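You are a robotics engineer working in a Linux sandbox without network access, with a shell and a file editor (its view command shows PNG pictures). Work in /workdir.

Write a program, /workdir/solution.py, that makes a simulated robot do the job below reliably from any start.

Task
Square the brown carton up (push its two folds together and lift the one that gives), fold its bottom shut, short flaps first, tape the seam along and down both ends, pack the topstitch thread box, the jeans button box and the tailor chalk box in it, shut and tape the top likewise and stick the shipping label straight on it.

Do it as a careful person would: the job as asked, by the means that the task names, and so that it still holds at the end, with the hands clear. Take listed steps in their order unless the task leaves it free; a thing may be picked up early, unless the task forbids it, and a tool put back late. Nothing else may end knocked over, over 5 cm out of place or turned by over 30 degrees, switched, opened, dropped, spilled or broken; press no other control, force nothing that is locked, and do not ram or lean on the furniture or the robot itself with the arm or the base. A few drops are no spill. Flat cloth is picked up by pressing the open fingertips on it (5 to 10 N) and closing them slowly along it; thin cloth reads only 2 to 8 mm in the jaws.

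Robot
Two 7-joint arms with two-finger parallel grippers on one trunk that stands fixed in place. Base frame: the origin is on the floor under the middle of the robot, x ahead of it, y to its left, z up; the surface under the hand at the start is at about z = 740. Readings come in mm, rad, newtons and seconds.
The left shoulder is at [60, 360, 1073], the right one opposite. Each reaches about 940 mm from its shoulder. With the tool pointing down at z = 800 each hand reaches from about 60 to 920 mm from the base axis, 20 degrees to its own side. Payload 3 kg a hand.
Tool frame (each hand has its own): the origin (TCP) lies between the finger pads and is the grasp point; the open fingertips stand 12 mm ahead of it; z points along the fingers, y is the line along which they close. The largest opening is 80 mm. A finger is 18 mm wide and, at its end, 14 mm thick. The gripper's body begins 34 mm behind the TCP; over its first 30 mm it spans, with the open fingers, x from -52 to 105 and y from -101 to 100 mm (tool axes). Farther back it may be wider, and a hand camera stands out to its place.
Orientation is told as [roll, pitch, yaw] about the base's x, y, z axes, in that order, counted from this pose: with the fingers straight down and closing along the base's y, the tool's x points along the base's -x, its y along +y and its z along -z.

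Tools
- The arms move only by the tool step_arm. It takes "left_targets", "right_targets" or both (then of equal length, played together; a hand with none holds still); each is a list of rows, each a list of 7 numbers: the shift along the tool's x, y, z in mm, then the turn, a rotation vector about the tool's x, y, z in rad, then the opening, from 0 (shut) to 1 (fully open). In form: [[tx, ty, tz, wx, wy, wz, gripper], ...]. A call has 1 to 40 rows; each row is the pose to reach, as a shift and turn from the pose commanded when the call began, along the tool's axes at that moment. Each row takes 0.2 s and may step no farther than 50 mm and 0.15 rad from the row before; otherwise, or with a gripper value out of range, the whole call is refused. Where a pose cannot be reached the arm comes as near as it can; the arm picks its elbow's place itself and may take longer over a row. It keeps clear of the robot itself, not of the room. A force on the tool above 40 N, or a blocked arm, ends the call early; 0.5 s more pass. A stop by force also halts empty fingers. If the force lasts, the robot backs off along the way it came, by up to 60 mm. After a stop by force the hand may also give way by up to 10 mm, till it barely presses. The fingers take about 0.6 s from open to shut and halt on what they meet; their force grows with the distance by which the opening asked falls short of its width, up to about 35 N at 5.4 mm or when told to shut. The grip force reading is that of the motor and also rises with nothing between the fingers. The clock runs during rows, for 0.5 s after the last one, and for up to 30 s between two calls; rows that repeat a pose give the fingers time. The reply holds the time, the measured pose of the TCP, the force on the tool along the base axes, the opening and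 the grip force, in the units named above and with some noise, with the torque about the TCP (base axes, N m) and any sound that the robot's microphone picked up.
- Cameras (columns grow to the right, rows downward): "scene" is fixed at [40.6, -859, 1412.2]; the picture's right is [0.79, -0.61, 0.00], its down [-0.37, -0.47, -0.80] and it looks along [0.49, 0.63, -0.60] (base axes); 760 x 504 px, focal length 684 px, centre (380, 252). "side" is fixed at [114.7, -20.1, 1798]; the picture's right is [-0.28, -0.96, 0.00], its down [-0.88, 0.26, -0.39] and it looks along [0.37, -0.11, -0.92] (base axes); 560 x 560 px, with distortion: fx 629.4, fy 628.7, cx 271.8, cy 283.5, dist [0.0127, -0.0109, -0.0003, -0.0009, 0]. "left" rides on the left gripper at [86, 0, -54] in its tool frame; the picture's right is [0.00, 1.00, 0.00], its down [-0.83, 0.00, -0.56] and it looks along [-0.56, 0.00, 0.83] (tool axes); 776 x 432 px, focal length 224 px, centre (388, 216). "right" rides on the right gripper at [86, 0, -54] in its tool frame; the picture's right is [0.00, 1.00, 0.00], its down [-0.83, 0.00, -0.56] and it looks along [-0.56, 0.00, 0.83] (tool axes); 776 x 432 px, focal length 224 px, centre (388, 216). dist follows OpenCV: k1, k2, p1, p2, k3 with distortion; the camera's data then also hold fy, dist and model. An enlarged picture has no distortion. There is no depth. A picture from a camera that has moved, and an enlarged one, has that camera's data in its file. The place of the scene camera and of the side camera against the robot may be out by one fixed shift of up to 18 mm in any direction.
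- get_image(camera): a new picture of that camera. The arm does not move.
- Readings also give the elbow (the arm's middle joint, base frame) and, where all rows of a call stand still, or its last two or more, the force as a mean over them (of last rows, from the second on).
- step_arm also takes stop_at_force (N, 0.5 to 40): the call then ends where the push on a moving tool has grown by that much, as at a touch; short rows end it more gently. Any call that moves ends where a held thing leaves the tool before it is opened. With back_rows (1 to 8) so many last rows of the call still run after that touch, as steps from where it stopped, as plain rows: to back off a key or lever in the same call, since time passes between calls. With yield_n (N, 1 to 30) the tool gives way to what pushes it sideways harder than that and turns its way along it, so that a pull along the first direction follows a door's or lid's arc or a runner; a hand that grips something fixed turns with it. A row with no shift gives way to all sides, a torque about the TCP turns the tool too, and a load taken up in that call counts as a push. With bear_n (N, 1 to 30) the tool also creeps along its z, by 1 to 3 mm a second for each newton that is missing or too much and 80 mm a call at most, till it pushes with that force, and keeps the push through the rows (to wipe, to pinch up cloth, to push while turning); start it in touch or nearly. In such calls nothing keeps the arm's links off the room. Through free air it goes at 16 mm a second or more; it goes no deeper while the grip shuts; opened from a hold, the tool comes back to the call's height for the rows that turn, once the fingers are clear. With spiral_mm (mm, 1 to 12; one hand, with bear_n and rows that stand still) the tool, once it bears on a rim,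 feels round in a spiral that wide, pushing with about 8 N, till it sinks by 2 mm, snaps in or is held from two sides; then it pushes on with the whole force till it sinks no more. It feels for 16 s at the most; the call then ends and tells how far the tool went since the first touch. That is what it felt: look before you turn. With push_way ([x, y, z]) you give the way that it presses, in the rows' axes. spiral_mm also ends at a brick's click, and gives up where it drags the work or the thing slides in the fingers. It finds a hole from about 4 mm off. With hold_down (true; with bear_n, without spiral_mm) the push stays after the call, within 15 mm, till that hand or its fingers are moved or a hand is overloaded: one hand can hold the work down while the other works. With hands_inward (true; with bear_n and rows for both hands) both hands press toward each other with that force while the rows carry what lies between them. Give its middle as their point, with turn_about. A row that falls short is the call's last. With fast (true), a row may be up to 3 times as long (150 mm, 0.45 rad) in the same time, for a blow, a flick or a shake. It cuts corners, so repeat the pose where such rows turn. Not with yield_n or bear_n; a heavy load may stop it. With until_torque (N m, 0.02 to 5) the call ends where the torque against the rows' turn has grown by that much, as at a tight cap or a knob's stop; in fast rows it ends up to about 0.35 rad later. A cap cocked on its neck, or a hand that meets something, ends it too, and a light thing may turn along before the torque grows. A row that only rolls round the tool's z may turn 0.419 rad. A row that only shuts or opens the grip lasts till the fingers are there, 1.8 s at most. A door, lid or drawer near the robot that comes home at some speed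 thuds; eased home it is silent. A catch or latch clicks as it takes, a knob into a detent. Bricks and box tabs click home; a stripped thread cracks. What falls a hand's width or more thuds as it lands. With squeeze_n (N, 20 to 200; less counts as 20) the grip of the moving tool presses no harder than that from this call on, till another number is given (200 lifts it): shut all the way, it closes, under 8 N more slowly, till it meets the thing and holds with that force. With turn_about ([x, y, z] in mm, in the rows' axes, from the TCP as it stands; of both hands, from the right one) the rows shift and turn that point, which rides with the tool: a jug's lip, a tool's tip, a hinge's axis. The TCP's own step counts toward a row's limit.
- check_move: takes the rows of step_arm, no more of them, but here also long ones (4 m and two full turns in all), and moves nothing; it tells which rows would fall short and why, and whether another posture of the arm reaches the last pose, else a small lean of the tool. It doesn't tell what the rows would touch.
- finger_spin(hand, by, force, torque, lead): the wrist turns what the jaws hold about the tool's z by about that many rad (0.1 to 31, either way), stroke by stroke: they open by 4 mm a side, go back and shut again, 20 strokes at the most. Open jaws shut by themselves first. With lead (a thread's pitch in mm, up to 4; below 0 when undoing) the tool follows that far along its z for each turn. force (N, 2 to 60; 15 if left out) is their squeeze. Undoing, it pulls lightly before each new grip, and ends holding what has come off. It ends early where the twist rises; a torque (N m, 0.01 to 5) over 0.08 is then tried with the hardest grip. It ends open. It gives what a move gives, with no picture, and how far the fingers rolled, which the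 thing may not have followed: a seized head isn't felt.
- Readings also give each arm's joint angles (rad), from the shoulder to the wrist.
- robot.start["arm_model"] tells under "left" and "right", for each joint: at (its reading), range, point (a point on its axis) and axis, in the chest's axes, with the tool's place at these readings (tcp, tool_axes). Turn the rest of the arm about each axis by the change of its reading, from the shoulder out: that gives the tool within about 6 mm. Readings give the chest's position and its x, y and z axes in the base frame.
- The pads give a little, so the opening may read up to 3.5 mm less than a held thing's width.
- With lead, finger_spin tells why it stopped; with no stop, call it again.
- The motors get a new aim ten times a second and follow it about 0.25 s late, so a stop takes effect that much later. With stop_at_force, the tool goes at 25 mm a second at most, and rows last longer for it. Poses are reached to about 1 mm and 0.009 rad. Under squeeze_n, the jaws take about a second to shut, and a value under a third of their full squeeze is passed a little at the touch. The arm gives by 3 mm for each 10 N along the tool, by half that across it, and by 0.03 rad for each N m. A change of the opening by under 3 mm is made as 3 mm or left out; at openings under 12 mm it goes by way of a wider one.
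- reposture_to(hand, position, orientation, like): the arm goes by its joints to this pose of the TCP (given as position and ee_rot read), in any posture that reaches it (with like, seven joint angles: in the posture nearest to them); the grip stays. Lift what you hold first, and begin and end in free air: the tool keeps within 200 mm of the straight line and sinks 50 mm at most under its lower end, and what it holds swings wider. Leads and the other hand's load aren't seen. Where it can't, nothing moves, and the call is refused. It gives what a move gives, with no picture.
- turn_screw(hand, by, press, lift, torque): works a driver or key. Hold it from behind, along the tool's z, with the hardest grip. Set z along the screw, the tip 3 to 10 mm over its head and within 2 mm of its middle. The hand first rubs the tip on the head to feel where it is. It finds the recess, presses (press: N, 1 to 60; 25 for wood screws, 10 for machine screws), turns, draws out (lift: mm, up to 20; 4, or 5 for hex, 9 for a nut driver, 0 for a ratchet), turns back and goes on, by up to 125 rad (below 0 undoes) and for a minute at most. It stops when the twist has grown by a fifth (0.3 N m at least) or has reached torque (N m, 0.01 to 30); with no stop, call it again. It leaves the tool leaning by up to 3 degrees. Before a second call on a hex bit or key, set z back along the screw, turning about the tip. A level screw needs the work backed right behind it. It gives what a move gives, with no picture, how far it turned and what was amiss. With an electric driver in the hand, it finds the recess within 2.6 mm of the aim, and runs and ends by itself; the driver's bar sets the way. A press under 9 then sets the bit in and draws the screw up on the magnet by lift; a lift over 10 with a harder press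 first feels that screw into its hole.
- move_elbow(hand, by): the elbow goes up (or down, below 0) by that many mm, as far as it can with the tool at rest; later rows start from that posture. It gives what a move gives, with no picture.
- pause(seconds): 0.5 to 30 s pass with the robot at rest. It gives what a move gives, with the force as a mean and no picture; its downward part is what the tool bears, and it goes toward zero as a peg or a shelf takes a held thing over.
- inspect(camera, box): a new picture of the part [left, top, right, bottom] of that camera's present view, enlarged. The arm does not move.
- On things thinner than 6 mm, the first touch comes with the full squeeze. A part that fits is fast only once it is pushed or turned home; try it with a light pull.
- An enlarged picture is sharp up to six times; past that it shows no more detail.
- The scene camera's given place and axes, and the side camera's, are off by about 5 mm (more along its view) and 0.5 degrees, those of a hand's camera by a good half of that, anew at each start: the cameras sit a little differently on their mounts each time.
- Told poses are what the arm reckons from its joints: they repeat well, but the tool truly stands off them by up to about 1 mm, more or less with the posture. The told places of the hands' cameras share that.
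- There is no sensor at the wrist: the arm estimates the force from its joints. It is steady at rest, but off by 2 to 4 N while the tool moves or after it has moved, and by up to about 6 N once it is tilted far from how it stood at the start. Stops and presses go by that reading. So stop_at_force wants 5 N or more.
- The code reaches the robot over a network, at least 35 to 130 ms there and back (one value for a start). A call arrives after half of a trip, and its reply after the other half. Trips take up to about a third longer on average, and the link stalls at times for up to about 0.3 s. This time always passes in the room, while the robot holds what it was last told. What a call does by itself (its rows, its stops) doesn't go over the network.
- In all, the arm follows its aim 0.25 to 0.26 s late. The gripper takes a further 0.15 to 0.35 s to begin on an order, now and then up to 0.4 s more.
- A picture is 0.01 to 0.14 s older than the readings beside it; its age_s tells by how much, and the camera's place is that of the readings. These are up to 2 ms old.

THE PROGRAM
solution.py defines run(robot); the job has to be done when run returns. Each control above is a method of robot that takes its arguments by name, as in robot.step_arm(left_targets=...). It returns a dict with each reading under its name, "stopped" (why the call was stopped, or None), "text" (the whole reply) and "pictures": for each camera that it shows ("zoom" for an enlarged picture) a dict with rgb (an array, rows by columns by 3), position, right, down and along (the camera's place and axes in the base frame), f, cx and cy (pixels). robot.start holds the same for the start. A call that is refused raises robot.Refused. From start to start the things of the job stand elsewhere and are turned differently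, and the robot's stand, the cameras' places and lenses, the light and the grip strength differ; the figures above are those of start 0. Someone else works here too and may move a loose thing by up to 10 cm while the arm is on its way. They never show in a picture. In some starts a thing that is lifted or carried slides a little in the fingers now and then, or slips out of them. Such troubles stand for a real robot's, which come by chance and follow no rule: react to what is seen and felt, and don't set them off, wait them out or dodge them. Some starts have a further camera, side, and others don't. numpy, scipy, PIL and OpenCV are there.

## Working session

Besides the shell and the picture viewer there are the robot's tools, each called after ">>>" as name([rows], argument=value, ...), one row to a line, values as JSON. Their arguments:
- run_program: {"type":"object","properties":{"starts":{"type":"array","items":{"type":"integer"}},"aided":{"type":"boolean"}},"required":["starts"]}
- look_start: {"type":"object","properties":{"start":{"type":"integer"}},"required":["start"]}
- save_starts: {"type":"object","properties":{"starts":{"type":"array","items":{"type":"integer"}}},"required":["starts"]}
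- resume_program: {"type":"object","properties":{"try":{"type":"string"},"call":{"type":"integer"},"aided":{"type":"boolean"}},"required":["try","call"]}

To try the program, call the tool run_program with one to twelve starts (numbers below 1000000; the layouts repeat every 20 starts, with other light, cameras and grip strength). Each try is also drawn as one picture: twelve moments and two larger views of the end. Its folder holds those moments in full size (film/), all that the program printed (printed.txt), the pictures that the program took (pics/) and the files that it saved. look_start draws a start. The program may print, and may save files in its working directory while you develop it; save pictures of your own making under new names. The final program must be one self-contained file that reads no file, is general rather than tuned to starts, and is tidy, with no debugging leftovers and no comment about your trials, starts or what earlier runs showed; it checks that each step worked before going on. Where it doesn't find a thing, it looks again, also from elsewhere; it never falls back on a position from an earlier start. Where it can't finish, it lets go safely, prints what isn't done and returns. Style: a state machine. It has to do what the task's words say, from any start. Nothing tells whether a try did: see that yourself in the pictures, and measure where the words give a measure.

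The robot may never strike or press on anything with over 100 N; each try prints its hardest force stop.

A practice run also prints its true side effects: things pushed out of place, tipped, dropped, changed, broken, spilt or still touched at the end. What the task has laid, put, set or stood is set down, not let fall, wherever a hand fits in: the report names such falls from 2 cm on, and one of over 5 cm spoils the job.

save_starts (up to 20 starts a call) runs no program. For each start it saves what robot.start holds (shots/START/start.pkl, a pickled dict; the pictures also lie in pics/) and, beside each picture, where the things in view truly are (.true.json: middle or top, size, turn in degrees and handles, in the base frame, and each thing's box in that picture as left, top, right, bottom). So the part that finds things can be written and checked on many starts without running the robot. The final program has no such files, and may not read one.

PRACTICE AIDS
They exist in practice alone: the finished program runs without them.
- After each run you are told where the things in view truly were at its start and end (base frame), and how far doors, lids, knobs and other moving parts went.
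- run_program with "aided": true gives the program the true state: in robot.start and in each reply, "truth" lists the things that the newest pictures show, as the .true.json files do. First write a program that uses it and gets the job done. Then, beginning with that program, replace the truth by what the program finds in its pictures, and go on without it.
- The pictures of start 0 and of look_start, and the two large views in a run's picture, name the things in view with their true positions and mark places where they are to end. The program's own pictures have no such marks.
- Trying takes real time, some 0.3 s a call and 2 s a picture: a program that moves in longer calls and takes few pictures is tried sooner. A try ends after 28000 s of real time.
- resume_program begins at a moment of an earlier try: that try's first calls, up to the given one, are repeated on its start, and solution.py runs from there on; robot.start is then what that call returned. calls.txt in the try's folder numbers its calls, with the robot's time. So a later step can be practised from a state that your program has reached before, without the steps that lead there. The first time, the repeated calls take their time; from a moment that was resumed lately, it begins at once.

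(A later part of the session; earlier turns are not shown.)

```bash
cd /workdir; sed -n 1,360p src/e_job.py
```

```text
# ---------------------------------------------------------------- the job

Load = namedtuple("Load", "name place width")       # a thing in a hand, where it came from, and the grip's width
FINDERS = {"gun": find_gun, "label": find_label, "flat": find_flat,
           **{name: lambda view, xs, ys, name=name: find_good(view, name, xs, ys) for name in GOODS}}
# Where the cameras look from: the hand, the point on the table from its near right corner, and the azimuth.
STATIONS = (("left", (250, 920), 0), ("right", (250, 330), 0), ("left", (260, 830), -110), ("right", (230, 600), 100),
            ("left", (330, 700), -30), ("right", (330, 450), 45))


def corners(xs, ys, hs=(0, 80)):
    return grid(xs, ys, np.add(hs, TABLE_Z))


class Job:
    """A state machine. Each state looks, does one step and names the next state; most come back to check their work."""

    def __init__(self, robot):
        self.arms = Arms(robot)
        self.cameras = Cameras(self.arms)
        self.table = self.gun_home = self.gun_park = self.squaring_place = self.work_place = None
        self.things = {}                # the last known places of what lies on the table
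        self.held = {}                  # for a hand: its load
        self.stance, self.tape_laid, self.packed = BOTTOM_UP, False, []
        self.carton_place = self.last_look = self.views = None

    def run(self):
        state, visits = "survey", {}
        while state != "done":
            key = (state, self.stance, len(self.packed))
            visits[key] = visits.get(key, 0) + 1
            if visits[key] > 7:
                print(f"Not done: the step '{state}' kept failing, and the steps after it are left out.")
                state = "return_gun" if self.gun_home and state != "return_gun" else "done"
                continue
            try:
                state = getattr(self, state)()
            except Setback as reason:
                print(f"{state}: {reason}")
                self.let_go()
        self.let_go()

    def let_go(self):
        """Puts down what the hands hold and takes them clear."""
        for step in (self.put_carton_down, self.back_off, self.put_down, lambda: self.arms.rise(*HANDS)):
            try:
                step()
            except Setback as reason:
                print(f"letting go: {reason}")

    def put_carton_down(self):
        self.arms.sync(*HANDS)
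        self.arms.pause()
        self.held = {hand: load for hand, load in self.held.items() if self.arms.width(hand) > load.width / 2}
        for hand in [hand for hand, load in self.held.items() if load.name == "carton"]:
            del self.held[hand]
            self.arms.by(hand, Z * (TABLE_Z + 150 - self.arms.aim[hand].p[2]), speed=25, stop_at_force=6)

    def back_off(self):
        for hand in HANDS:
            p, R, opening = self.arms.aim[hand]
            if p[2] < HIGH - 30 and hand not in self.held:
                self.arms.grip(hand, max(opening, min(80, self.arms.width(hand) + 14)))
                self.arms.go(hand, Pose(p - 50 * R[:, 2] + 15 * Z), speed=60)

    def put_down(self):
        for hand, load in list(self.held.items()):
            self.arms.rise(hand)
            if load.name == "gun":
                self.put_gun(load.place)
            elif load.name in GOODS:
                self.set_good(load.name, load.place, 0)

    def take(self, hand, name, place, low, high, squeeze=200):
        """Shuts the fingers on a thing that is between `low` and `high` wide."""
        width = self.arms.grip(hand, 0, squeeze_n=squeeze)
        if not low < width < high:
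            raise Setback(f"the fingers missed the {name}")
        self.held[hand] = Load(name, place, width)

    def release(self, hand, opening):
        self.arms.grip(hand, opening)
        del self.held[hand]

    # ------------------------------------------------------------ looking

    def blocks(self, *left_out):
        return [block for name, place in self.things.items() if name not in left_out for block in blocks_of(name, place)]

    def view_from(self, hand, point, azimuth):
        """Goes to a station. Gives its view and the part of the table that this covers."""
        target = self.table.moved(*point)
        self.arms.travel(hand, look_pose(target.world((0, 0, 0)), azimuth, 72, 460))
        xs, ys = around(target, 330)
        xs = (self.table.x - 60, xs[1])
        ys = (max(ys[0], self.table.y - 30), min(ys[1], self.table.y + TABLE_WIDTH + 30))
        return self.cameras.view(hand, corners(xs, ys, [0])), xs, ys

    def stand_aside(self, hand):
        self.arms.travel(hand, look_pose(vec(480, 420 * SIDE[hand] - 130, TABLE_Z), 0, 72, 460))

    def search(self, name):
        """Looks for a thing all over the table."""
        for hand in HANDS:
            self.stand_aside(hand)
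        for hand, point, azimuth in STATIONS:
            found = FINDERS[name](*self.view_from(hand, point, azimuth))
            self.stand_aside(hand)
            if found:
                self.things[name] = found.place
                return found.place
        raise Setback(f"the {name} is nowhere to be seen")

    def close_look(self, name, hand, hover):
        """Brings a hand over a thing, to the pose that `hover` gives for its place, till it is seen to be there."""
        for _ in range(4):
            place = self.things[name]
            self.arms.travel(hand, hover(place))
            xs, ys = around(place, 200)
            found = FINDERS[name](self.cameras.view(hand), xs, ys)
            self.things[name] = found.place.facing(place.yaw, 180 if name in GOODS else 360) if found else self.search(name)
            if found and self.things[name].near(place, 15, 8):
                return self.things[name]
        raise Setback(f"the {name} does not stay where it was seen")

    def both_views(self, middle, radius, height):
        """Pairs of views of a thing on the table from its near left and its near right, each from other places."""
        for azimuth, elevation, margin in ((60, 55, 0), (35, 65, 90), (75, 70, 90)):
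            points = corners(*around(middle, radius + margin), (0, height))
            for hand in HANDS:
                target = middle.world((0, 0, height / 2))
                self.arms.travel(hand, look_pose(target, -azimuth * SIDE[hand], elevation, 500 - height / 4))
            self.views = [self.cameras.view(hand, points) for hand in HANDS]
            yield self.views

    def remembered(self, look):
        """The result of a look, which is taken anew only if an arm has moved since."""
        if self.last_look is None or self.last_look[:2] != (look, self.arms.moves):
            result = look()
            self.last_look = (look, self.arms.moves, result)
        return self.last_look[2]

    def see_lying(self):
        for _ in range(2):
            for views in self.both_views(self.things["flat"].moved(50), 230, 130):
                if lying := find_lying(views, self.things["flat"]):
                    self.things["flat"] = lying.place
                    return lying
            self.search("flat")
        raise Setback("the lying carton cannot be made out")

    def see_carton(self):
        for views in self.both_views(self.carton_place, 170, self.stance.top + FLAP):
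            carton = self.tape_laid and find_sealed(views, self.carton_place, self.stance)
            if carton := carton or find_carton(views, self.carton_place, self.stance):
                self.carton_place = carton.place
                return carton
        raise Setback("the standing carton cannot be made out")

    def tape_is_whole(self, place):
        """Whether the tape covers the seam and runs down both ends. The cameras have just looked at the carton."""
        seam = max(tape_share(view, place, seam_points(self.stance)) for view in self.views)
        near = tape_share(self.views[1], place, tail_points(self.stance, -1))
        self.stand_aside("left")
        tail = place.world(tail_points(self.stance, 1))
        self.arms.travel("right", look_pose(tail.mean(0), place.yaw + 130, 55, 380 - self.stance.top / 2))
        view = self.cameras.view("right", tail.mean(0) + grid(*[(-70, 70)] * 3))
        far = tape_share(view, place, tail_points(self.stance, 1))
        self.note("tape", seam * 100, near * 100, far * 100)
        return seam > 0.92 and min(near, far) > 0.75

    # ------------------------------------------------------------ states: getting ready

    def survey(self):
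        self.stand_aside("left")
        for x, y in ((400, -330), (470, -420), (360, -250)):
            if self.table is None:
                self.arms.travel("right", look_pose(vec(x, y, TABLE_Z), 0, 76, 480))
                self.table = find_table(self.cameras.view("right"))
        if self.table is None:
            raise Setback("the edges of the table are not to be seen")
        sightings = []
        for count, (hand, point, azimuth) in enumerate(STATIONS):
            if count >= 4 and {name for _, name, _ in sightings} == set(FINDERS):
                break
            if count >= 2:
                self.stand_aside(HANDS[hand == "left"])
            view, xs, ys = self.view_from(hand, point, azimuth)
            sightings += [(hand, name, found) for name, find in FINDERS.items() if (found := find(view, xs, ys))]
            if "leaflet" not in self.things and hand == "right":
                leaflet = find_leaflet(self.cameras.view(hand), (self.table.x + 280, self.table.x + 640),
                                       (self.table.y + 50, self.table.y + TABLE_WIDTH - 50))
                self.things.update({"leaflet": leaflet} if leaflet else {})
        best = {name: found.place for _, name, found in sorted(sightings, key=lambda s: s[2].score * s[2].matches[0].share)}
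        if set(best) != set(FINDERS):
            raise Setback(f"not found: {', '.join(set(FINDERS) - set(best))}")
        sightings = [(hand, name, found) for hand, name, found in sightings if found.place.distance(best[name]) < 20]
        pads = {hand: find_pads(picture, pose.p, pose.R) for hand, (picture, pose) in self.cameras.first.items()}
        self.cameras.mounts, places = calibrate(sightings, pads)
        self.things.update(places)
        return "park_gun"

    def park_gun(self):
        """The gun lies too near the carton for the right hand to work; it waits at the end of the table."""
        places = [Place(self.table.x + x, max(self.table.y + y, -790), 5) for x, y in grid(span(180, 330, 15), (105, 125))]
        outline_of_gun = np.vstack([footprint(-155, 155, -65, 65), hand_points(GUN_GRIP)])
        self.gun_park, _ = roomiest(places, outline_of_gun, self.blocks("gun"),
                                    lambda place: 0.05 * place.distance(Place(500, -800, 0)))
        self.take_gun()
        self.put_gun(self.gun_park)
        return "place_flat"

    def see_gun(self):
        hover = Pose(vec(-48, -15, 170), down(0), 80)
        return self.close_look("gun", "right", lambda place: placed(only("right", hover), place)[0]["right"])

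    def take_gun(self):
        place = self.remembered(self.see_gun)
        self.arms.move(placed(only("right", shifted(GUN_GRIP, 50 * Z)), place))
        if self.arms.move(placed(only("right", GUN_GRIP), place), stop_at_force=10):
            raise Setback("the fingers came down on something")
        self.take("right", "gun", place, 18, 26)
        self.gun_home = self.gun_home or place
        self.arms.by("right", 45 * Z, speed=100)

    def put_gun(self, place):
        grip = GUN_GRIP._replace(opening=None)
        height = self.arms.aim["right"].p[2] - TABLE_Z - grip.p[2]
        self.arms.move(placed(only("right", shifted(grip, height * Z), shifted(grip, 15 * Z)), place), speed=150, spin=23)
        self.arms.move(placed(only("right", shifted(grip, -5 * Z)), place), speed=25, stop_at_force=6)
        self.release("right", GUN_GRIP.opening)
        self.things["gun"] = place
        self.arms.rise("right")

    # ------------------------------------------------------------ states: setting the carton up

    def fit_for_squaring(self, place):
        on_table = place.world(grid((-110, 260), [-50], [0]))[:, 0].min() > self.table.x + 25
        pinch = placed(only("left", tube_pinch(90, 35)), place)[0]["left"]
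        return on_table and wrist_room(pinch) > 230 and 400 < place.x < 630 and place.y < -95 and abs(place.yaw + 90) < 21

    def place_flat(self):
        flat, room = self.remembered(self.see_lying).place, squaring_room()
        self.squaring_place = flat
        if self.fit_for_squaring(flat) and clearance(flat.world(room), self.blocks()) > 9:
            return "square_up"
        places = list(filter(self.fit_for_squaring,
                             map(Place._make, grid(span(420, 610, 10), span(-300, -110, 10), span(-105, -75, 5)))))

        def cost(place):
            return 0.05 * place.distance(Place(485, -190, 0)) + 0.15 * abs(place.yaw + 90) + 0.01 * place.distance(flat)

        goal, gap = roomiest(places, room, self.blocks(), cost)
        if gap < 14:
            goal, _ = roomiest(places, room, self.blocks(*GOODS), cost)
            self.clear_goods(goal.world(room))
        if flat.near(goal, 6, 2):
            return "square_up"
        self.drag_flat(flat, goal.facing(flat.yaw, 360))
        return "place_flat"

    def drag_flat(self, start, goal):
        """Presses on the flat carton with both hands and slides it, by way of a place where it has room to turn."""
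        start, goal = start.moved(75), goal.moved(75)
        points = np.vstack([FLAT_FOOTPRINT, swept([flat_press(180)])]) - 75 * X

        def merit(via):
            route = [a.toward(b, part) for a, b in ((start, via), (via, goal)) for part in (0.25, 0.5, 0.75, 1)]
            gap = min(clearance(place.world(points), self.blocks()) for place in route)
            return min(gap, 15) - 0.05 * (via.distance(start) + via.distance(goal)) - 0.01 * via.distance(middle)

        middle = start.toward(goal, 0.5)
        vias = [Place(middle.x + x, middle.y + y, middle.yaw) for x, y in grid(span(-100, 100, 20), span(-100, 100, 20))]
        route = [start, max((via for via in vias if via.x > self.table.x + 60), key=merit), goal]
        for places in ([route] if abs(goal.yaw - start.yaw) < 55 else [route[:2], route[1:]]):
            press = flat_press(90 - (places[0].yaw + places[-1].yaw) / 2)

            def at(place, up):
                return placed([{hand: shifted(pose, up * Z) for hand, pose in press.items()}], place.moved(-75))

            self.arms.move(at(places[0], 150) + at(places[0], 9))
            self.arms.move(at(places[0], 9) * 9, bear_n=8)
            depth = np.mean([self.arms.aim[hand].p[2] for hand in HANDS]) - TABLE_Z - 24
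            self.note("pressed", depth, self.arms.force("left"), self.arms.force("right"))
            ways = [way for a, b in zip(places, places[1:]) for part in (0.25, 0.5, 0.75, 1)
                    for way in at(a.toward(b, part), depth)]
            self.arms.move(ways, speed=50, spin=14, bear_n=8)
            self.arms.move(at(places[-1], 150))
            self.things["flat"] = places[-1].moved(-75)

    def square_up(self):
        place, angle, _ = self.remembered(self.see_lying)
        if angle > 85:
            return "stand_up"
        if angle < 10 and not place.near(self.squaring_place, 8, 3):
            return "place_flat"
        stop, pusher, out = fold_stop(angle), fold_pusher(angle), vec(cos(angle), 0, sin(angle))
        ways = [{"left": shifted(stop, vec(-5 - back * (9 + angle), 0, up)), "right": shifted(pusher, 11 * out + up * Z)}
                for back, up in ((1, 150), (0.3, 25), (0, 0))]
        self.arms.move(placed(ways[:2], place))
        self.arms.sync(*HANDS)
        if self.arms.move(placed(ways[2:], place), stop_at_force=10):
            raise Setback("the fingers came down on something")
        self.arms.move(placed(only("left", stop), place), speed=25)
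        if angle > 10:
            self.arms.move(placed(only("right", pusher), place), speed=15)
        elif not self.arms.move(placed(only("right", shifted(pusher, -16 * X)), place), speed=10, stop_at_force=6):
            raise Setback("the folds were not felt")
        touch = place.local(self.arms.aim["right"].p)
        rising = [a for a in (2.8, 5.5, 7, 12, 18, 25, 35) if a > angle]
        self.arms.move(placed(lift_fold(touch, angle, rising), place), speed=18)
        self.note("35", self.arms.force("left"), self.arms.force("right"))
        if self.arms.force("right") @ place.axes[:, 0] > 24:
            self.arms.move(placed(lift_fold(touch, angle, rising[::-1] + [angle]), place), speed=25)
            raise Setback("the fold did not give")
        rising = [a for a in span(42, 84, 7) if a > angle] or [84]
        self.arms.move(placed(lift_fold(touch, angle, rising), place), speed=22, spin=14)
        self.note("84", self.arms.force("left"), self.arms.force("right"))
        self.arms.by("left", place.axes @ vec(-25, 0, 30), speed=25)
        self.arms.by("left", place.axes @ vec(-130, 0, 230))
        # The creases spring back by half, so the walls are pressed as far past square as they will go.
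        corner = place.local(self.arms.aim["right"].p)
        self.arms.move(placed(bend_over(corner, 87, span(90, 125, 5)), place), speed=28)
        self.arms.move(placed(bend_over(corner, 87, span(130, 148, 6)), place), speed=18, stop_at_force=22)
        self.arms.pause(CREASE_TIME)
        self.note("bent", self.arms.force("right"), TR["right wall"]["now"])
        self.arms.move(placed(bend_over(place.local(self.arms.aim["right"].p), 135, span(130, 95, 7)), place), speed=35)
        self.arms.by("right", 30 * Z, speed=30)
        return "square_up"

    def choose_work_place(self):
        """Where the standing carton has room for being turned, taped and, bottom up, turned over."""
        yaws = [ALONG] if self.stance == BOTTOM_UP else span(ALONG, 45, 4.5)
        places = [place for place in map(Place._make, grid(span(400, 610, 10), span(-340, -180, 10), yaws))
                  if place.x > self.table.x + 95 and suits_arms(place, self.stance)]
        if self.stance == UPRIGHT:
            gun_and_hand = self.gun_home.world(np.vstack([footprint(-155, 155, -65, 65), hand_points(GUN_GRIP)]))
            places = [place for place in places
                      if clearance(gun_and_hand, [Block(place, LENGTH + 5, WIDTH + 5, UPRIGHT.top)]) > 20] or places
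        self.work_place, _ = roomiest(places, taping_room(self.stance), self.blocks(),
                                      lambda place: 0.08 * place.distance(Place(490, -272, 0)) + 0.3 * (place.yaw - ALONG))

    def stand_up(self):
        """Takes the open carton by a bottom flap and stands it on its top flaps."""
        self.choose_work_place()
        place, angle, _ = self.remembered(self.see_lying)
        if angle <= 85:
            return "square_up"
        pinches = [placed(only("left", tube_pinch(angle, slant)), place)[0]["left"] for slant in (15, 25, 35)]
        pinch = next((pose for pose in pinches if wrist_room(pose) > 240), pinches[-1])
        self.stand_aside("right")
        self.arms.go("left", shifted(pinch, 140 * Z - 50 * pinch.R[:, 2]), shifted(pinch, -45 * pinch.R[:, 2]))
        self.arms.go("left", pinch, speed=50)
        self.take("left", "carton", place, 1, 7)
        goal = self.work_place._replace(yaw=ACROSS)
        middle = vec(WIDTH / 2 * cos(angle), 0, 1 + WIDTH / 2 * sin(angle))
        arm, R = place.local(pinch.p) - middle, place.axes.T @ pinch.R
        poses = []
```

```bash
cd /workdir; sed -n 360,700p src/e_job.py; cat src/z_dev.py
```

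```text
        poses = []
        for part, pitch, h in ((0, 0, 103), (0.1, 15, 135), (0.3, 30, 165), (0.6, 60, 178), (0.8, 90, 170), (1, 90, 170),
                               (1, 90, 136)):
            there = place.moved(middle[0]).toward(goal, part)
            poses.append(Pose(there.world(h * Z + rot(X, -pitch) @ arm), there.axes @ rot(X, -pitch) @ R))
        self.arms.go("left", *poses, speed=80, spin=23)
        self.arms.by("left", -22 * Z, speed=25, stop_at_force=6)
        self.release("left", 40)
        self.carton_place = goal
        del self.things["flat"]
        return "short_flaps"

    # ------------------------------------------------------------ states: shutting and taping an end

    def bring(self, carton, goal):
        """Takes the standing carton by a flap and brings it to the goal."""
        start, end = carton.place, goal.facing(carton.place.yaw)
        halfway = start.toward(end, 0.5)
        if max(carton.short) < 25:
            way, distance, hinge, angles, yaw = X, LENGTH / 2, SHORT_HINGE, carton.short, 90
        else:
            way, distance, hinge, angles, yaw = Y, WIDTH / 2, LONG_HINGE, carton.long, 0
        far = int((halfway.axes @ way)[0] > 0)
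        out, angle = way * (2 * far - 1), angles[far]
        pinch = Pose(out * distance + Z * (self.stance.middle + hinge + 61), down(wrap(yaw, 180, 55 - halfway.yaw)), 0)
        wide = shifted(pinch, 14 * min(0, sin(angle)) * Z - 36 * sin(angle) * out)._replace(opening=min(80, 40 + abs(angle)))
        self.stand_aside("left")
        self.arms.travel("right", placed(only("right", shifted(wide, 110 * Z)), start)[0]["right"])
        self.arms.move(placed(only("right", wide), start), speed=80)
        self.arms.move(placed(only("right", Pose((wide.p + 2 * pinch.p) / 3, None, 24), pinch), start), speed=25)
        self.take("right", "carton", start, 1, 7)
        lift = 14 * Z * (self.stance == BOTTOM_UP)
        self.arms.by("right", lift, speed=40)
        self.arms.move([way for part in np.linspace(0, 1, 7)[1:]
                        for way in placed(only("right", shifted(pinch, lift)), start.toward(end, part))], speed=75, spin=18)
        if lift.any():
            self.arms.by("right", -lift - 2 * Z, speed=25, stop_at_force=6)
        self.release("right", 44)
        self.carton_place = goal

    def seen_at(self, goal, distance, angle):
        """The carton if it stands at the goal; otherwise it is brought there."""
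        carton = self.remembered(self.see_carton)
        if carton.place.near(goal, distance, angle):
            return carton
        self.bring(carton, goal)
        return None

    def short_flaps(self):
        """Both are bent far past flat, so that they spring back to flat and no farther."""
        if min(self.remembered(self.see_carton).short) > 86:
            return "long_flaps"
        carton = self.seen_at(self.work_place._replace(yaw=ACROSS), 40, 14)
        if carton:
            start = min(carton.short)
            ways = [short_flap_way(self.stance, start, 100, 30), short_flap_way(self.stance, start, 0, 12)]
            self.arms.move(placed(ways, carton.place))
            ways = [short_flap_way(self.stance, angle) for angle in span(start, 167, 11)]
            self.arms.move(placed(ways, carton.place), speed=40)
            self.note("short", self.arms.force("left"), self.arms.force("right"), self.flaps())
            self.arms.pause(CREASE_TIME)
            ways = [short_flap_way(self.stance, angle) for angle in span(167, 75, 13)]
            self.arms.move(placed(ways + [short_flap_way(self.stance, 75, 120, 40)], carton.place), speed=70)
        return "short_flaps"

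    def long_flaps(self):
        if min(self.remembered(self.see_carton).long) > 35:
            return "tape"
        carton = self.seen_at(self.work_place, 15, 5)
        if carton:
            start = min(carton.long) - 3
            ways = [long_flap_way(self.stance, start, 110, 40), long_flap_way(self.stance, start, 0, 12 - 0.4 * min(0, start))]
            self.arms.move(placed(ways, carton.place))
            self.arms.move(placed([long_flap_way(self.stance, angle) for angle in span(start, 97, 11)], carton.place), speed=35)
            self.note("long", self.arms.force("left"), self.arms.force("right"), self.flaps())
            self.arms.pause(CREASE_TIME)
            ways = [long_flap_way(self.stance, angle) for angle in span(97, 20, 20)]
            self.arms.move(placed(ways + [long_flap_way(self.stance, 20, 80, 40)], carton.place), speed=75)
        return "long_flaps"

    def tape(self):
        carton = self.remembered(self.see_carton)
        if min(carton.long) <= 35:
            return "long_flaps"
        if self.tape_laid and min(carton.long) > 84 and self.tape_is_whole(carton.place):
            return "turn_over" if self.stance == BOTTOM_UP else "label"
        self.take_gun()
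        self.arms.by("right", 170 * Z, speed=125)
        self.run_tape(carton.place)
        self.put_gun(self.gun_park if self.stance == BOTTOM_UP else self.gun_home)
        return "tape"

    def run_tape(self, place):
        arms, stance = self.arms, self.stance

        def gun(*stops, shift=0):
            return placed(only("right", *(shifted(gun_way(stance, stop)["right"], shift) for stop in stops)), place)

        def stick(stops, inward, speed):
            """Rolls on an end wall, each time a little harder, till tape is heard to come off the roll."""
            for depth in (0, 1.5, 3):
                arms.heard = ""
                arms.move(gun(*stops, shift=depth * inward), speed=speed)
                arms.pause()
                if "rip" in arms.heard:
                    break

        def left(*poses):
            return placed(only("left", *poses), place)

        def roller():
            p, R, _ = arms.pose("right")
            return place.local(p + R @ GUN_GRIP.R.T @ (ROLLER - GUN_GRIP.p))

        arms.move(gun(TAPE_APPROACH[0]), speed=125, spin=23)
        arms.move(left(flap_press(stance, 110), flap_press(stance, 50)))
        arms.move(left(flap_press(stance, 6)), speed=30)
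        arms.move(left(flap_press(stance, -5)), speed=15)
        arms.move(gun(*TAPE_APPROACH[1:]), speed=100)
        arms.pause()
        weight, self.tape_laid = arms.force("right"), True
        stick(TAPE_FAR_END[:1], -X, 10)
        self.note("wall", roller(), arms.force("right") - weight, arms.force("left"))
        arms.move(gun(*TAPE_FAR_END[1:]), speed=20)
        ease = np.clip((arms.force("right")[2] - weight[2] - 9) / 5, -2.5, 2.5) * Z
        self.note("top", roller(), arms.force("right") - weight, ease[2], arms.width("right"))
        arms.by("left", 40 * Z, speed=50)
        arms.move(left(shifted(flap_press(stance, 55), 170 * Y), edge_hold(stance, 70, 110)))
        arms.move(gun(*TAPE_TOP[:-1], shift=ease), speed=30, spin=11)
        self.note("near", roller(), arms.force("right") - weight)
        arms.move(left(edge_hold(stance, 60, 30), edge_hold(stance, 8)), speed=80)
        arms.move(left(edge_hold(stance, -11)), speed=15)
        arms.move(gun(TAPE_TOP[-1], shift=ease) + gun(*TAPE_NEAR_CORNER), speed=20, spin=14)
        stick(TAPE_NEAR_END, X, 20)
        self.note("down", roller(), arms.force("right") - weight, arms.force("left"), arms.width("right"))
        arms.move(gun(*TAPE_CUT), speed=20, spin=9)
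        arms.move([{**left(edge_hold(stance, 30))[0], **gun((-165, 40, 30))[0]}], speed=75)
        arms.move([{**left(edge_hold(stance, 110, 120))[0], **gun((-60, 80, 10, -150))[0]}], speed=150)

    # ------------------------------------------------------------ states: turning over and packing

    def turn_over(self):
        place = self.remembered(self.see_carton).place
        first = placed([clamp_way(QUARTERS[0].start + 130 * Z, 0, 0, 140)], place)[0]
        for hand in HANDS:
            self.arms.travel(hand, first[hand], CLAMP_POSTURES[hand])
        for quarter in QUARTERS:
            def before(half):
                return placed([clamp_way(quarter.start, quarter.yaws[0], quarter.roll, half)], place)

            def after(half):
                return placed([clamp_way(quarter.end - Z, quarter.yaws[1], quarter.roll + 90, half)], place)

            self.arms.move(before(97), speed=110)
            self.arms.move(before(CLAMP), speed=25)
            self.note("clamp", self.arms.force("left"), self.arms.force("right"))
            self.arms.move(placed(quarter_turn(quarter), place), speed=70, spin=20)
            self.note("rolled", self.arms.force("left"), self.arms.force("right"))
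            self.arms.move(after(CLAMP) + after(97), speed=28)
        last = QUARTERS[-1]
        self.arms.move(placed([clamp_way(last.end + 190 * Z, last.yaws[1], 180, 180)], place))
        self.carton_place = place.moved(*last.end[:2], last.yaws[1]).moved(-50)
        self.stance, self.tape_laid = UPRIGHT, False
        self.choose_work_place()
        return "flare"

    def flare(self):
        """The long flaps are bent outward to make room for the hand that packs."""
        carton = self.remembered(self.see_carton)
        if max(carton.long) < -28:
            return "pack"
        start = max(carton.long) + 12
        self.arms.move(placed([long_flap_way(UPRIGHT, start, up, inner=True) for up in (130, 50)], carton.place))
        self.arms.move(placed([long_flap_way(UPRIGHT, start, inner=True)], carton.place), speed=75)
        self.arms.move(placed([long_flap_way(UPRIGHT, a, inner=True) for a in span(start, -75, 11)], carton.place), speed=32)
        self.note("flare", self.arms.force("left"), self.arms.force("right"), self.flaps())
        self.arms.pause(CREASE_TIME)
        ways = [long_flap_way(UPRIGHT, a, inner=True) for a in span(-75, -20, 14)]
        self.arms.move(placed(ways + [long_flap_way(UPRIGHT, -20, 80, inner=True)], carton.place), speed=70)
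        return "flare"

    def pack(self):
        """The boxes go one on another in the middle, where the short flaps pass them."""
        waiting = [name for name in GOODS if name not in self.packed]
        if not waiting:
            return "short_flaps"
        carton = self.seen_at(self.work_place._replace(yaw=ACROSS), 40, 14)
        if not carton:
            return "pack"
        name = waiting[0]
        self.stand_aside("right")
        place, offset = self.grip_good(name)
        floor = 4 + sum(GOODS[other].size[2] for other in self.packed)
        self.set_good(name, carton.place.moved(turn=-90), floor, offset)
        found = find_good(self.cameras.view("left"), name, *around(carton.place, 130), floor)
        self.note("packed", name, found and carton.place.local(found.place.world((0, 0, 0))), found and wrap(found.place.yaw - carton.place.yaw, 180))
        if not found:
            raise Setback(f"the {name} is not to be seen in the carton")
        self.packed.append(name)
        del self.things[name]
        return "pack"

    def best_grip(self, name, place):
        """The yaw and offset of the grip on a box that has the most room, and that room."""
        blocks = self.blocks(name) + ([Block(self.carton_place, 240, 260, 180)] if self.carton_place else [])
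        way = heading("left", place.world((0, 0, 0)))
        options = []
        for turn, offset in product((0, 180), (0, -8, 8, -16, 16)):
            there = place.moved(turn=turn).facing(way - 43, 360)
            if abs(there.yaw - way + 43) < 145:
                gap = clearance(there.world(hand_points(good_grip(name, offset))), blocks)
                options.append((min(gap, 12) - 0.2 * abs(offset) - 0.01 * abs(there.yaw + 110), there, offset, gap))
        return max(options)[1:]

    def grip_good(self, name):
        def hover(place):
            there = self.best_grip(name, place)[0]
            return placed(only("left", shifted(good_grip(name), 150 * Z)._replace(opening=80)), there)[0]["left"]

        place, offset, gap = self.best_grip(name, self.close_look(name, "left", hover))
        if gap < 4:
            self.slide_good(name, np.empty((0, 3)))
            raise Setback(f"the {name} had to be slid free first")
        grip = good_grip(name, offset)
        self.arms.move(placed(only("left", shifted(grip, 100 * Z), shifted(grip, 25 * Z)), place))
        if self.arms.move(placed(only("left", grip), place), stop_at_force=8):
            raise Setback("the fingers came down on something")
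        self.take("left", name, place, GOODS[name].size[1] - 5, GOODS[name].size[1] + 3, squeeze=20)
        self.arms.by("left", 200 * Z, speed=125)
        return place, offset

    def set_good(self, name, place, floor, offset=0):
        grip = shifted(good_grip(name, offset), floor * Z)._replace(opening=None)
        over = placed(only("left", shifted(grip, (205 - floor) * Z)), place)[0]["left"]
        start = self.held["left"].place
        halfway = Pose((self.arms.aim["left"].p + over.p) / 2, down((start.yaw + place.yaw) / 2) @ rot(Y, 15))
        self.arms.go("left", halfway, over, speed=150, spin=28)
        self.arms.move(placed(only("left", shifted(grip, 15 * Z)), place), speed=75)
        self.arms.move(placed(only("left", shifted(grip, -6 * Z)), place), speed=15, stop_at_force=6)
        self.note("set", place.local(self.arms.pose("left").p) - grip.p, self.arms.width("left"))
        self.release("left", GOODS[name].size[1] + 16)
        self.arms.by("left", (215 - floor) * Z, speed=125)
        self.arms.grip("left", 80)

    def clear_goods(self, room):
        for name in GOODS:
            if name in self.things and clearance(room, blocks_of(name, self.things[name])) < 12:
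                self.slide_good(name, room)

    def slide_good(self, name, room):
        """Presses on the top of a box and slides it out of the room, to where it can be gripped."""
        length, width, height = GOODS[name].size
        place, blocks = self.things[name], self.blocks(name)
        body = footprint(-length / 2, length / 2, -width / 2, width / 2)
        presses = [Pose(vec(0, 0, height + 12), down(turn), 24) for turn in (0, 90, 180, 270)]
        way = heading("left", place.world((0, 0, 0)))
        options = []
        for x, y in grid(span(-120, 120, 20), span(-120, 120, 20)):
            goal = Place(place.x + x, place.y + y, place.yaw)
            if self.table.x + 70 < goal.x < 640 and goal.y < self.table.y + TABLE_WIDTH - 70:
                route = [place.toward(goal, part) for part in (0.3, 0.6, 1)]
                gaps = (min(clearance(there.world(body), blocks) for there in route) + 5, self.best_grip(name, goal)[2],
                        clearance(room, blocks_of(name, goal)) - 8 if len(room) else 100)
                options.append((min(*gaps, 12) - 0.02 * np.hypot(x, y), goal))
        goal = max(options)[1]
        press = max((pose for turn, pose in zip((0, 90, 180, 270), presses) if abs(wrap(place.yaw + turn - way + 43)) < 145),
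                    key=lambda pose: min(clearance(there.world(hand_points(pose)), blocks) for there in (place, goal)))
        self.arms.travel("left", placed(only("left", shifted(press, 150 * Z)), place)[0]["left"])
        self.arms.move(placed(only("left", shifted(press, 5 * Z)), place))
        self.arms.move(placed(only("left", press), place) * 6, speed=25, bear_n=7)
        self.arms.by("left", vec(goal.x - place.x, goal.y - place.y, 0), speed=40, bear_n=7)
        self.arms.by("left", 100 * Z)
        self.things[name] = goal

    # ------------------------------------------------------------ states: the label

    def label(self):
        carton = self.remembered(self.see_carton)
        self.stand_aside("right")
        place = self.close_look("label", "left", lambda place: look_pose(place.world((0, 0, FEEDER_HEIGHT)), place.yaw, 72, 220))
        R = label_hold(42)
        under = Pose(vec(12 - LABEL_SIZE[0] / 2, 0, FEEDER_HEIGHT) - 12 * R[:, 2], R, 26)
        self.arms.travel("left", placed(only("left", shifted(under, vec(-50, 0, 120))), place)[0]["left"], LABEL_POSTURE)
        self.arms.move(placed(only("left", shifted(under, -40 * X)), place), speed=100)
        self.arms.move(placed(only("left", under), place), speed=40)
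        ways = only("left", shifted(under, 8 * Z), shifted(under, vec(2, 0, 11))._replace(opening=14),
                    shifted(under, vec(5, 0, 16))._replace(opening=0))
        self.arms.move(placed(ways, place), speed=15, squeeze_n=200)
        self.arms.grip("left", 0)
        self.arms.by("left", place.axes @ vec(6, 0, 44), speed=20)
        self.arms.by("left", 110 * Z, speed=50)
        self.arms.move(placed(only("left", LABEL_LAYING[0]), carton.place), speed=100, spin=17)
        self.arms.move(placed(only("left", *LABEL_LAYING[1:]), carton.place), speed=25)
        self.arms.grip("left", 16)
        self.arms.move(placed(only("left", *LABEL_RETREAT), carton.place), speed=18)
        self.arms.by("left", carton.place.axes @ vec(20, 50, 80))
        return "press_label"

    def see_label(self):
        """The carton's place and that of the label on it."""
        place = self.see_carton().place
        found = best_of(find_stuck_label(view, place) for view in self.views)
        if not found:
            raise Setback("the label is not to be seen on the carton")
        self.note("label", place.local(found.place.world((0, 0, 0))), found.place.yaw - place.yaw, found.score * 100)
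        return place, found.place

    def press_label(self):
        _, label = self.see_label()
        self.stand_aside("right")
        spots = [Pose(vec(x, 0, UPRIGHT.top + 12), down(0), 36) for x in (0, 40, -40)]
        self.arms.move(placed(only("left", shifted(spots[0], 80 * Z)), label))
        for spot in spots:
            self.arms.move(placed(only("left", shifted(spot, 8 * Z)), label), speed=100)
            self.arms.move(placed(only("left", shifted(spot, -8 * Z)), label), speed=15, stop_at_force=8)
            self.note("press", label.local(self.arms.pose("left").p)[2] - spot.p[2], self.arms.force("left"))
            self.arms.by("left", 12 * Z)
        carton, label = self.see_label()
        if abs(label.yaw - carton.yaw) > 5:
            print("Not done: the label is stuck on askew.")
        return "return_gun"

    def return_gun(self):
        self.stand_aside("left")
        if self.remembered(self.see_gun).near(self.gun_home, 15, 8):
            return "done"
        self.take_gun()
        self.put_gun(self.gun_home)
        return "return_gun"

    def note(self, *words):
        pass


def run(robot):
    Job(robot).run()


# ================================================================ dev wrapper
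import pickle, time, traceback, re
LAST = {}
np.set_printoptions(precision=1, suppress=True, linewidth=170)
class TRD(dict):
    def __missing__(self, k):
        if self: raise KeyError(k)
        return {"now": None}
TR = TRD(); LOG = []; NCALL = [0]
def r1(v): return np.round(np.array(v, float), 1).tolist()
_call = Arms.call
def call(self, control, **a):
    NCALL[0] += 1
    r = _call(self, control, **a)
    if "truth" in r:
        self.truth = {t["name"].replace("brown carton ", ""): t for t in r["truth"]}
        for n, t in self.truth.items():
            if "centre" not in t: continue
            mine = JOB and (any(l.name.split()[-1] in n for l in JOB[0].held.values()) or n == "brown carton" or "inside" in n or any(g in n for g in JOB[0].packed))
            if "moves" not in t and not mine and n in LAST and norm(np.subtract(t["centre"], LAST[n])) > 6: print("   [%d] MOVED" % NCALL[0], n, LAST[n], t["centre"], t.get("yaw"), t.get("tilt"))
            LAST[n] = t["centre"]
        for l in (JOB[0].held.values() if JOB else ()):
            for n in list(LAST):
                if l.name.split()[-1] in n and (l.name not in GOODS or l.name == n): del LAST[n]
        TR.update(self.truth)
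    ex = [l[:110] for l in r["text"].split("\n") if l and not l.startswith(("left_", "right_", "chest", "clock", "stops so", "left joints", "right joints")) and "as much as was asked" not in l]
    if ex and control in ("step_arm", "reposture_to", "pause"):
        if all(re.fullmatch(r"heard: (rip|snap|, )*", l) for l in ex): print(" <%s>" % "".join(w[0] for w in re.findall("rip|snap", ex[0])), end="")
        else: print("   [%d]" % NCALL[0], ex)
    if control == "step_arm" and ex and ("reach" in r["text"] or r["stopped"]) and "as much" not in r["text"]:
        print("      ", *[(r1(r[h + "_position"]), r1(r[h + "_ft_force"]), np.round(r[h + "_joint angles"], 2).tolist()) for h in HANDS])
    return r
Arms.call = call
_view = Cameras.view
def view(self, hand, points=None):
    v = _view(self, hand, points)
    LOG.append(dict(n=NCALL[0], hand=hand, state=JOB[0].state, cam={k: x for k, x in v.picture.items() if k != "rgb"}, png=cv2.imencode(".png", v.picture["rgb"])[1],
                    opening=self.arms.width(hand), mount=self.mounts[hand], truth=dict(TR), seen=list(getattr(self.arms, "truth", {})), stance=tuple(JOB[0].stance),
                    guess=JOB[0].carton_place and tuple(JOB[0].carton_place), things={k: tuple(p) for k, p in JOB[0].things.items()}, table=JOB[0].table and tuple(JOB[0].table)))
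    return v
Cameras.view = view
JOB = []
class Stop(Exception): pass
def true_things(T):
    P = lambda n, dy=0: Place(*T[n]["centre"][:2], T[n]["yaw"] + dy) if n in T else None
    return dict(gun=P("red tape gun"), label=P("shipping label", 90), flat=P("brown carton"), **{n: P(n) for n in GOODS})
def true_carton(T, stance, guess):
    e = "bottom" if stance[0] > 100 else "top"
    F = {n: T[f"{n} {e} flap"] for n in ("front", "back", "left", "right")}; P = {n: np.array(f["pivot"], float) for n, f in F.items()}
    c = (P["front"] + P["back"]) / 2; d = P["right"] - P["left"]; place = Place(c[0], c[1], np.degrees(np.arctan2(d[1], d[0]))).facing(-36)
    L = {n: place.local(p) for n, p in P.items()}
    s = sorted(("left", "right"), key=lambda n: L[n][0]); l = sorted(("front", "back"), key=lambda n: L[n][1])
    return Carton(place, (L[l[1]][0] - L[l[0]][0]) / 154, [F[n]["now"] for n in s], [F[n]["now"] for n in l], 1), L[l[0]][2]
def diff(a, b, per=360): return r1([a.x - b.x, a.y - b.y, wrap(a.yaw - b.yaw, per)]) if a and b else None
class Dev(Job):
    state = ""
    def note(self, *w):
        t = " ".join(str(np.rint(x).astype(int).tolist()).replace(" ", "") if isinstance(x, (np.ndarray, float)) else str(x) for x in w)
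        NOTES.append("[%d] %s" % (NCALL[0], t))
        if VERBOSE or w[0] in SHOW: print("  ", t)
    def flaps(self):
        e = "bottom" if self.stance[0] > 100 else "top"
        return [TR.get(f"{n} {e} flap", {}).get("now") for n in ("left", "right", "front", "back")], TR.get("right wall", {}).get("now")
    def see_lying(self):
        f = Job.see_lying(self); t = true_things(TR)["flat"] if TR else None
        print("   lying", r1(f.place), r1(f.angle), "s%.2f" % f.score, *(["err", diff(f.place, t), r1(f.angle - TR["right wall"]["now"])] if t else [])); return f
    def see_carton(self):
        f = Job.see_carton(self)
        try: t, h = true_carton(TR, self.stance, self.carton_place); e = diff(f.place, t.place, 180) + [float(max(abs(np.r_[f.short, f.long] - np.r_[t.short, t.long])[2 * (min(t.long) > 35):]))]
        except KeyError: e = [0]
        if VERBOSE or max(map(abs, e[:3])) > 2 or e[-1] > 5 or f.score < 0.62: print("   carton", r1(f.place), np.rint([f.skew, *f.short, *f.long]).astype(int).tolist(), "s%.2f" % f.score, "err", r1(e))
        return f
    def close_look(self, name, *a):
        p = Job.close_look(self, name, *a); e = diff(p, true_things(TR)[name], 180 if name in GOODS else 360) or [0]
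        if VERBOSE or max(map(abs, e)) > 2: print("   close", name, r1(p), "err", e)
        return p
    def choose_work_place(self):
        Job.choose_work_place(self); print("   work place", r1(self.work_place))
    def drag_flat(self, a, b):
        print("   drag to", r1(b)); Job.drag_flat(self, a, b)
def wrap_state(name):
    def f(self):
        print("[%d]%s" % (NCALL[0], "" if name == self.state else " " + name), end=""); self.state = name
        SNAP[NCALL[0]] = (name, {k: v for k, v in self.__dict__.items() if k not in ("arms", "cameras", "last_look", "survey", "views")}, self.cameras.mounts, dict(self.arms.aim))
        SNAP[NCALL[0]] = plain(SNAP[NCALL[0]])
        if name in STOP: raise Stop()
        try: nxt = getattr(Job, name)(self)
        except Setback:
            FAILS.append(name)
            Image.fromarray(self.arms.call("get_image", camera="scene")["pictures"]["scene"]["rgb"]).save("fail%d.png" % len(FAILS))
            if len(FAILS) > MAXFAIL: traceback.print_exc(limit=-3); raise Stop()
            raise
        if name == "survey":
            print("   table", r1(self.table), "leaflet", self.things.get("leaflet") and r1(self.things["leaflet"]), "mounts", [r1(m) for m in self.cameras.mounts.values()])
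            print("   err", [diff(self.things[n], p, 180 if n in GOODS else 360) for n, p in true_things(TR).items()])
        return nxt
    setattr(Dev, name, f)
def plain(x):
    if isinstance(x, Place): return "Place(%r,%r,%r)" % tuple(map(float, x))
    if isinstance(x, Stance): return "Stance(%r,%r)" % tuple(x)
    if isinstance(x, Load): return "Load(%s,%s,%s)" % tuple(map(plain, x))
    if isinstance(x, Pose): return "Pose(%s,%s,%s)" % tuple(map(plain, x))
    if isinstance(x, np.ndarray): return "np.array(%r)" % x.tolist()
    if isinstance(x, dict): return "{%s}" % ",".join("%r:%s" % (k, plain(v)) for k, v in x.items())
    if isinstance(x, (list, tuple)): return ("[%s]" if isinstance(x, list) else "(%s,)") % ",".join(map(plain, x))
    return repr(x.item() if isinstance(x, np.generic) else x)
from PIL import Image
SNAP = {}; FAILS = []; NOTES = []; SHOW = ("tape", "label", "packed")
for _n in STATES: wrap_state(_n)
def run(robot):
    if RESUME: robot.start["pictures"] = {h: robot.get_image(camera=h)["pictures"][h] for h in HANDS}
    job = Dev(robot); JOB.append(job)
    if RESUME:
        NCALL[0], (name, d, job.cameras.mounts, aim) = RESUME
        job.__dict__.update(d); job.survey = lambda: name; NCALL[0] += 2
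        for h in HANDS: job.arms.aim[h] = job.arms.aim[h]._replace(opening=aim[h].opening)
    try: experiment(job) if 'experiment' in globals() else job.run()
    except Stop: print("stopped")
    except Exception: traceback.print_exc(limit=-4, file=__import__("sys").stdout)
    print("END t=%.0f calls=%d fails=%s" % (job.arms.reply["clock"], NCALL[0], FAILS))
    open("notes.txt", "w").write("\n".join(NOTES) + "\n"); pickle.dump(LOG, open("views.pkl", "wb")); pickle.dump(SNAP, open("snap.pkl", "wb"))
```

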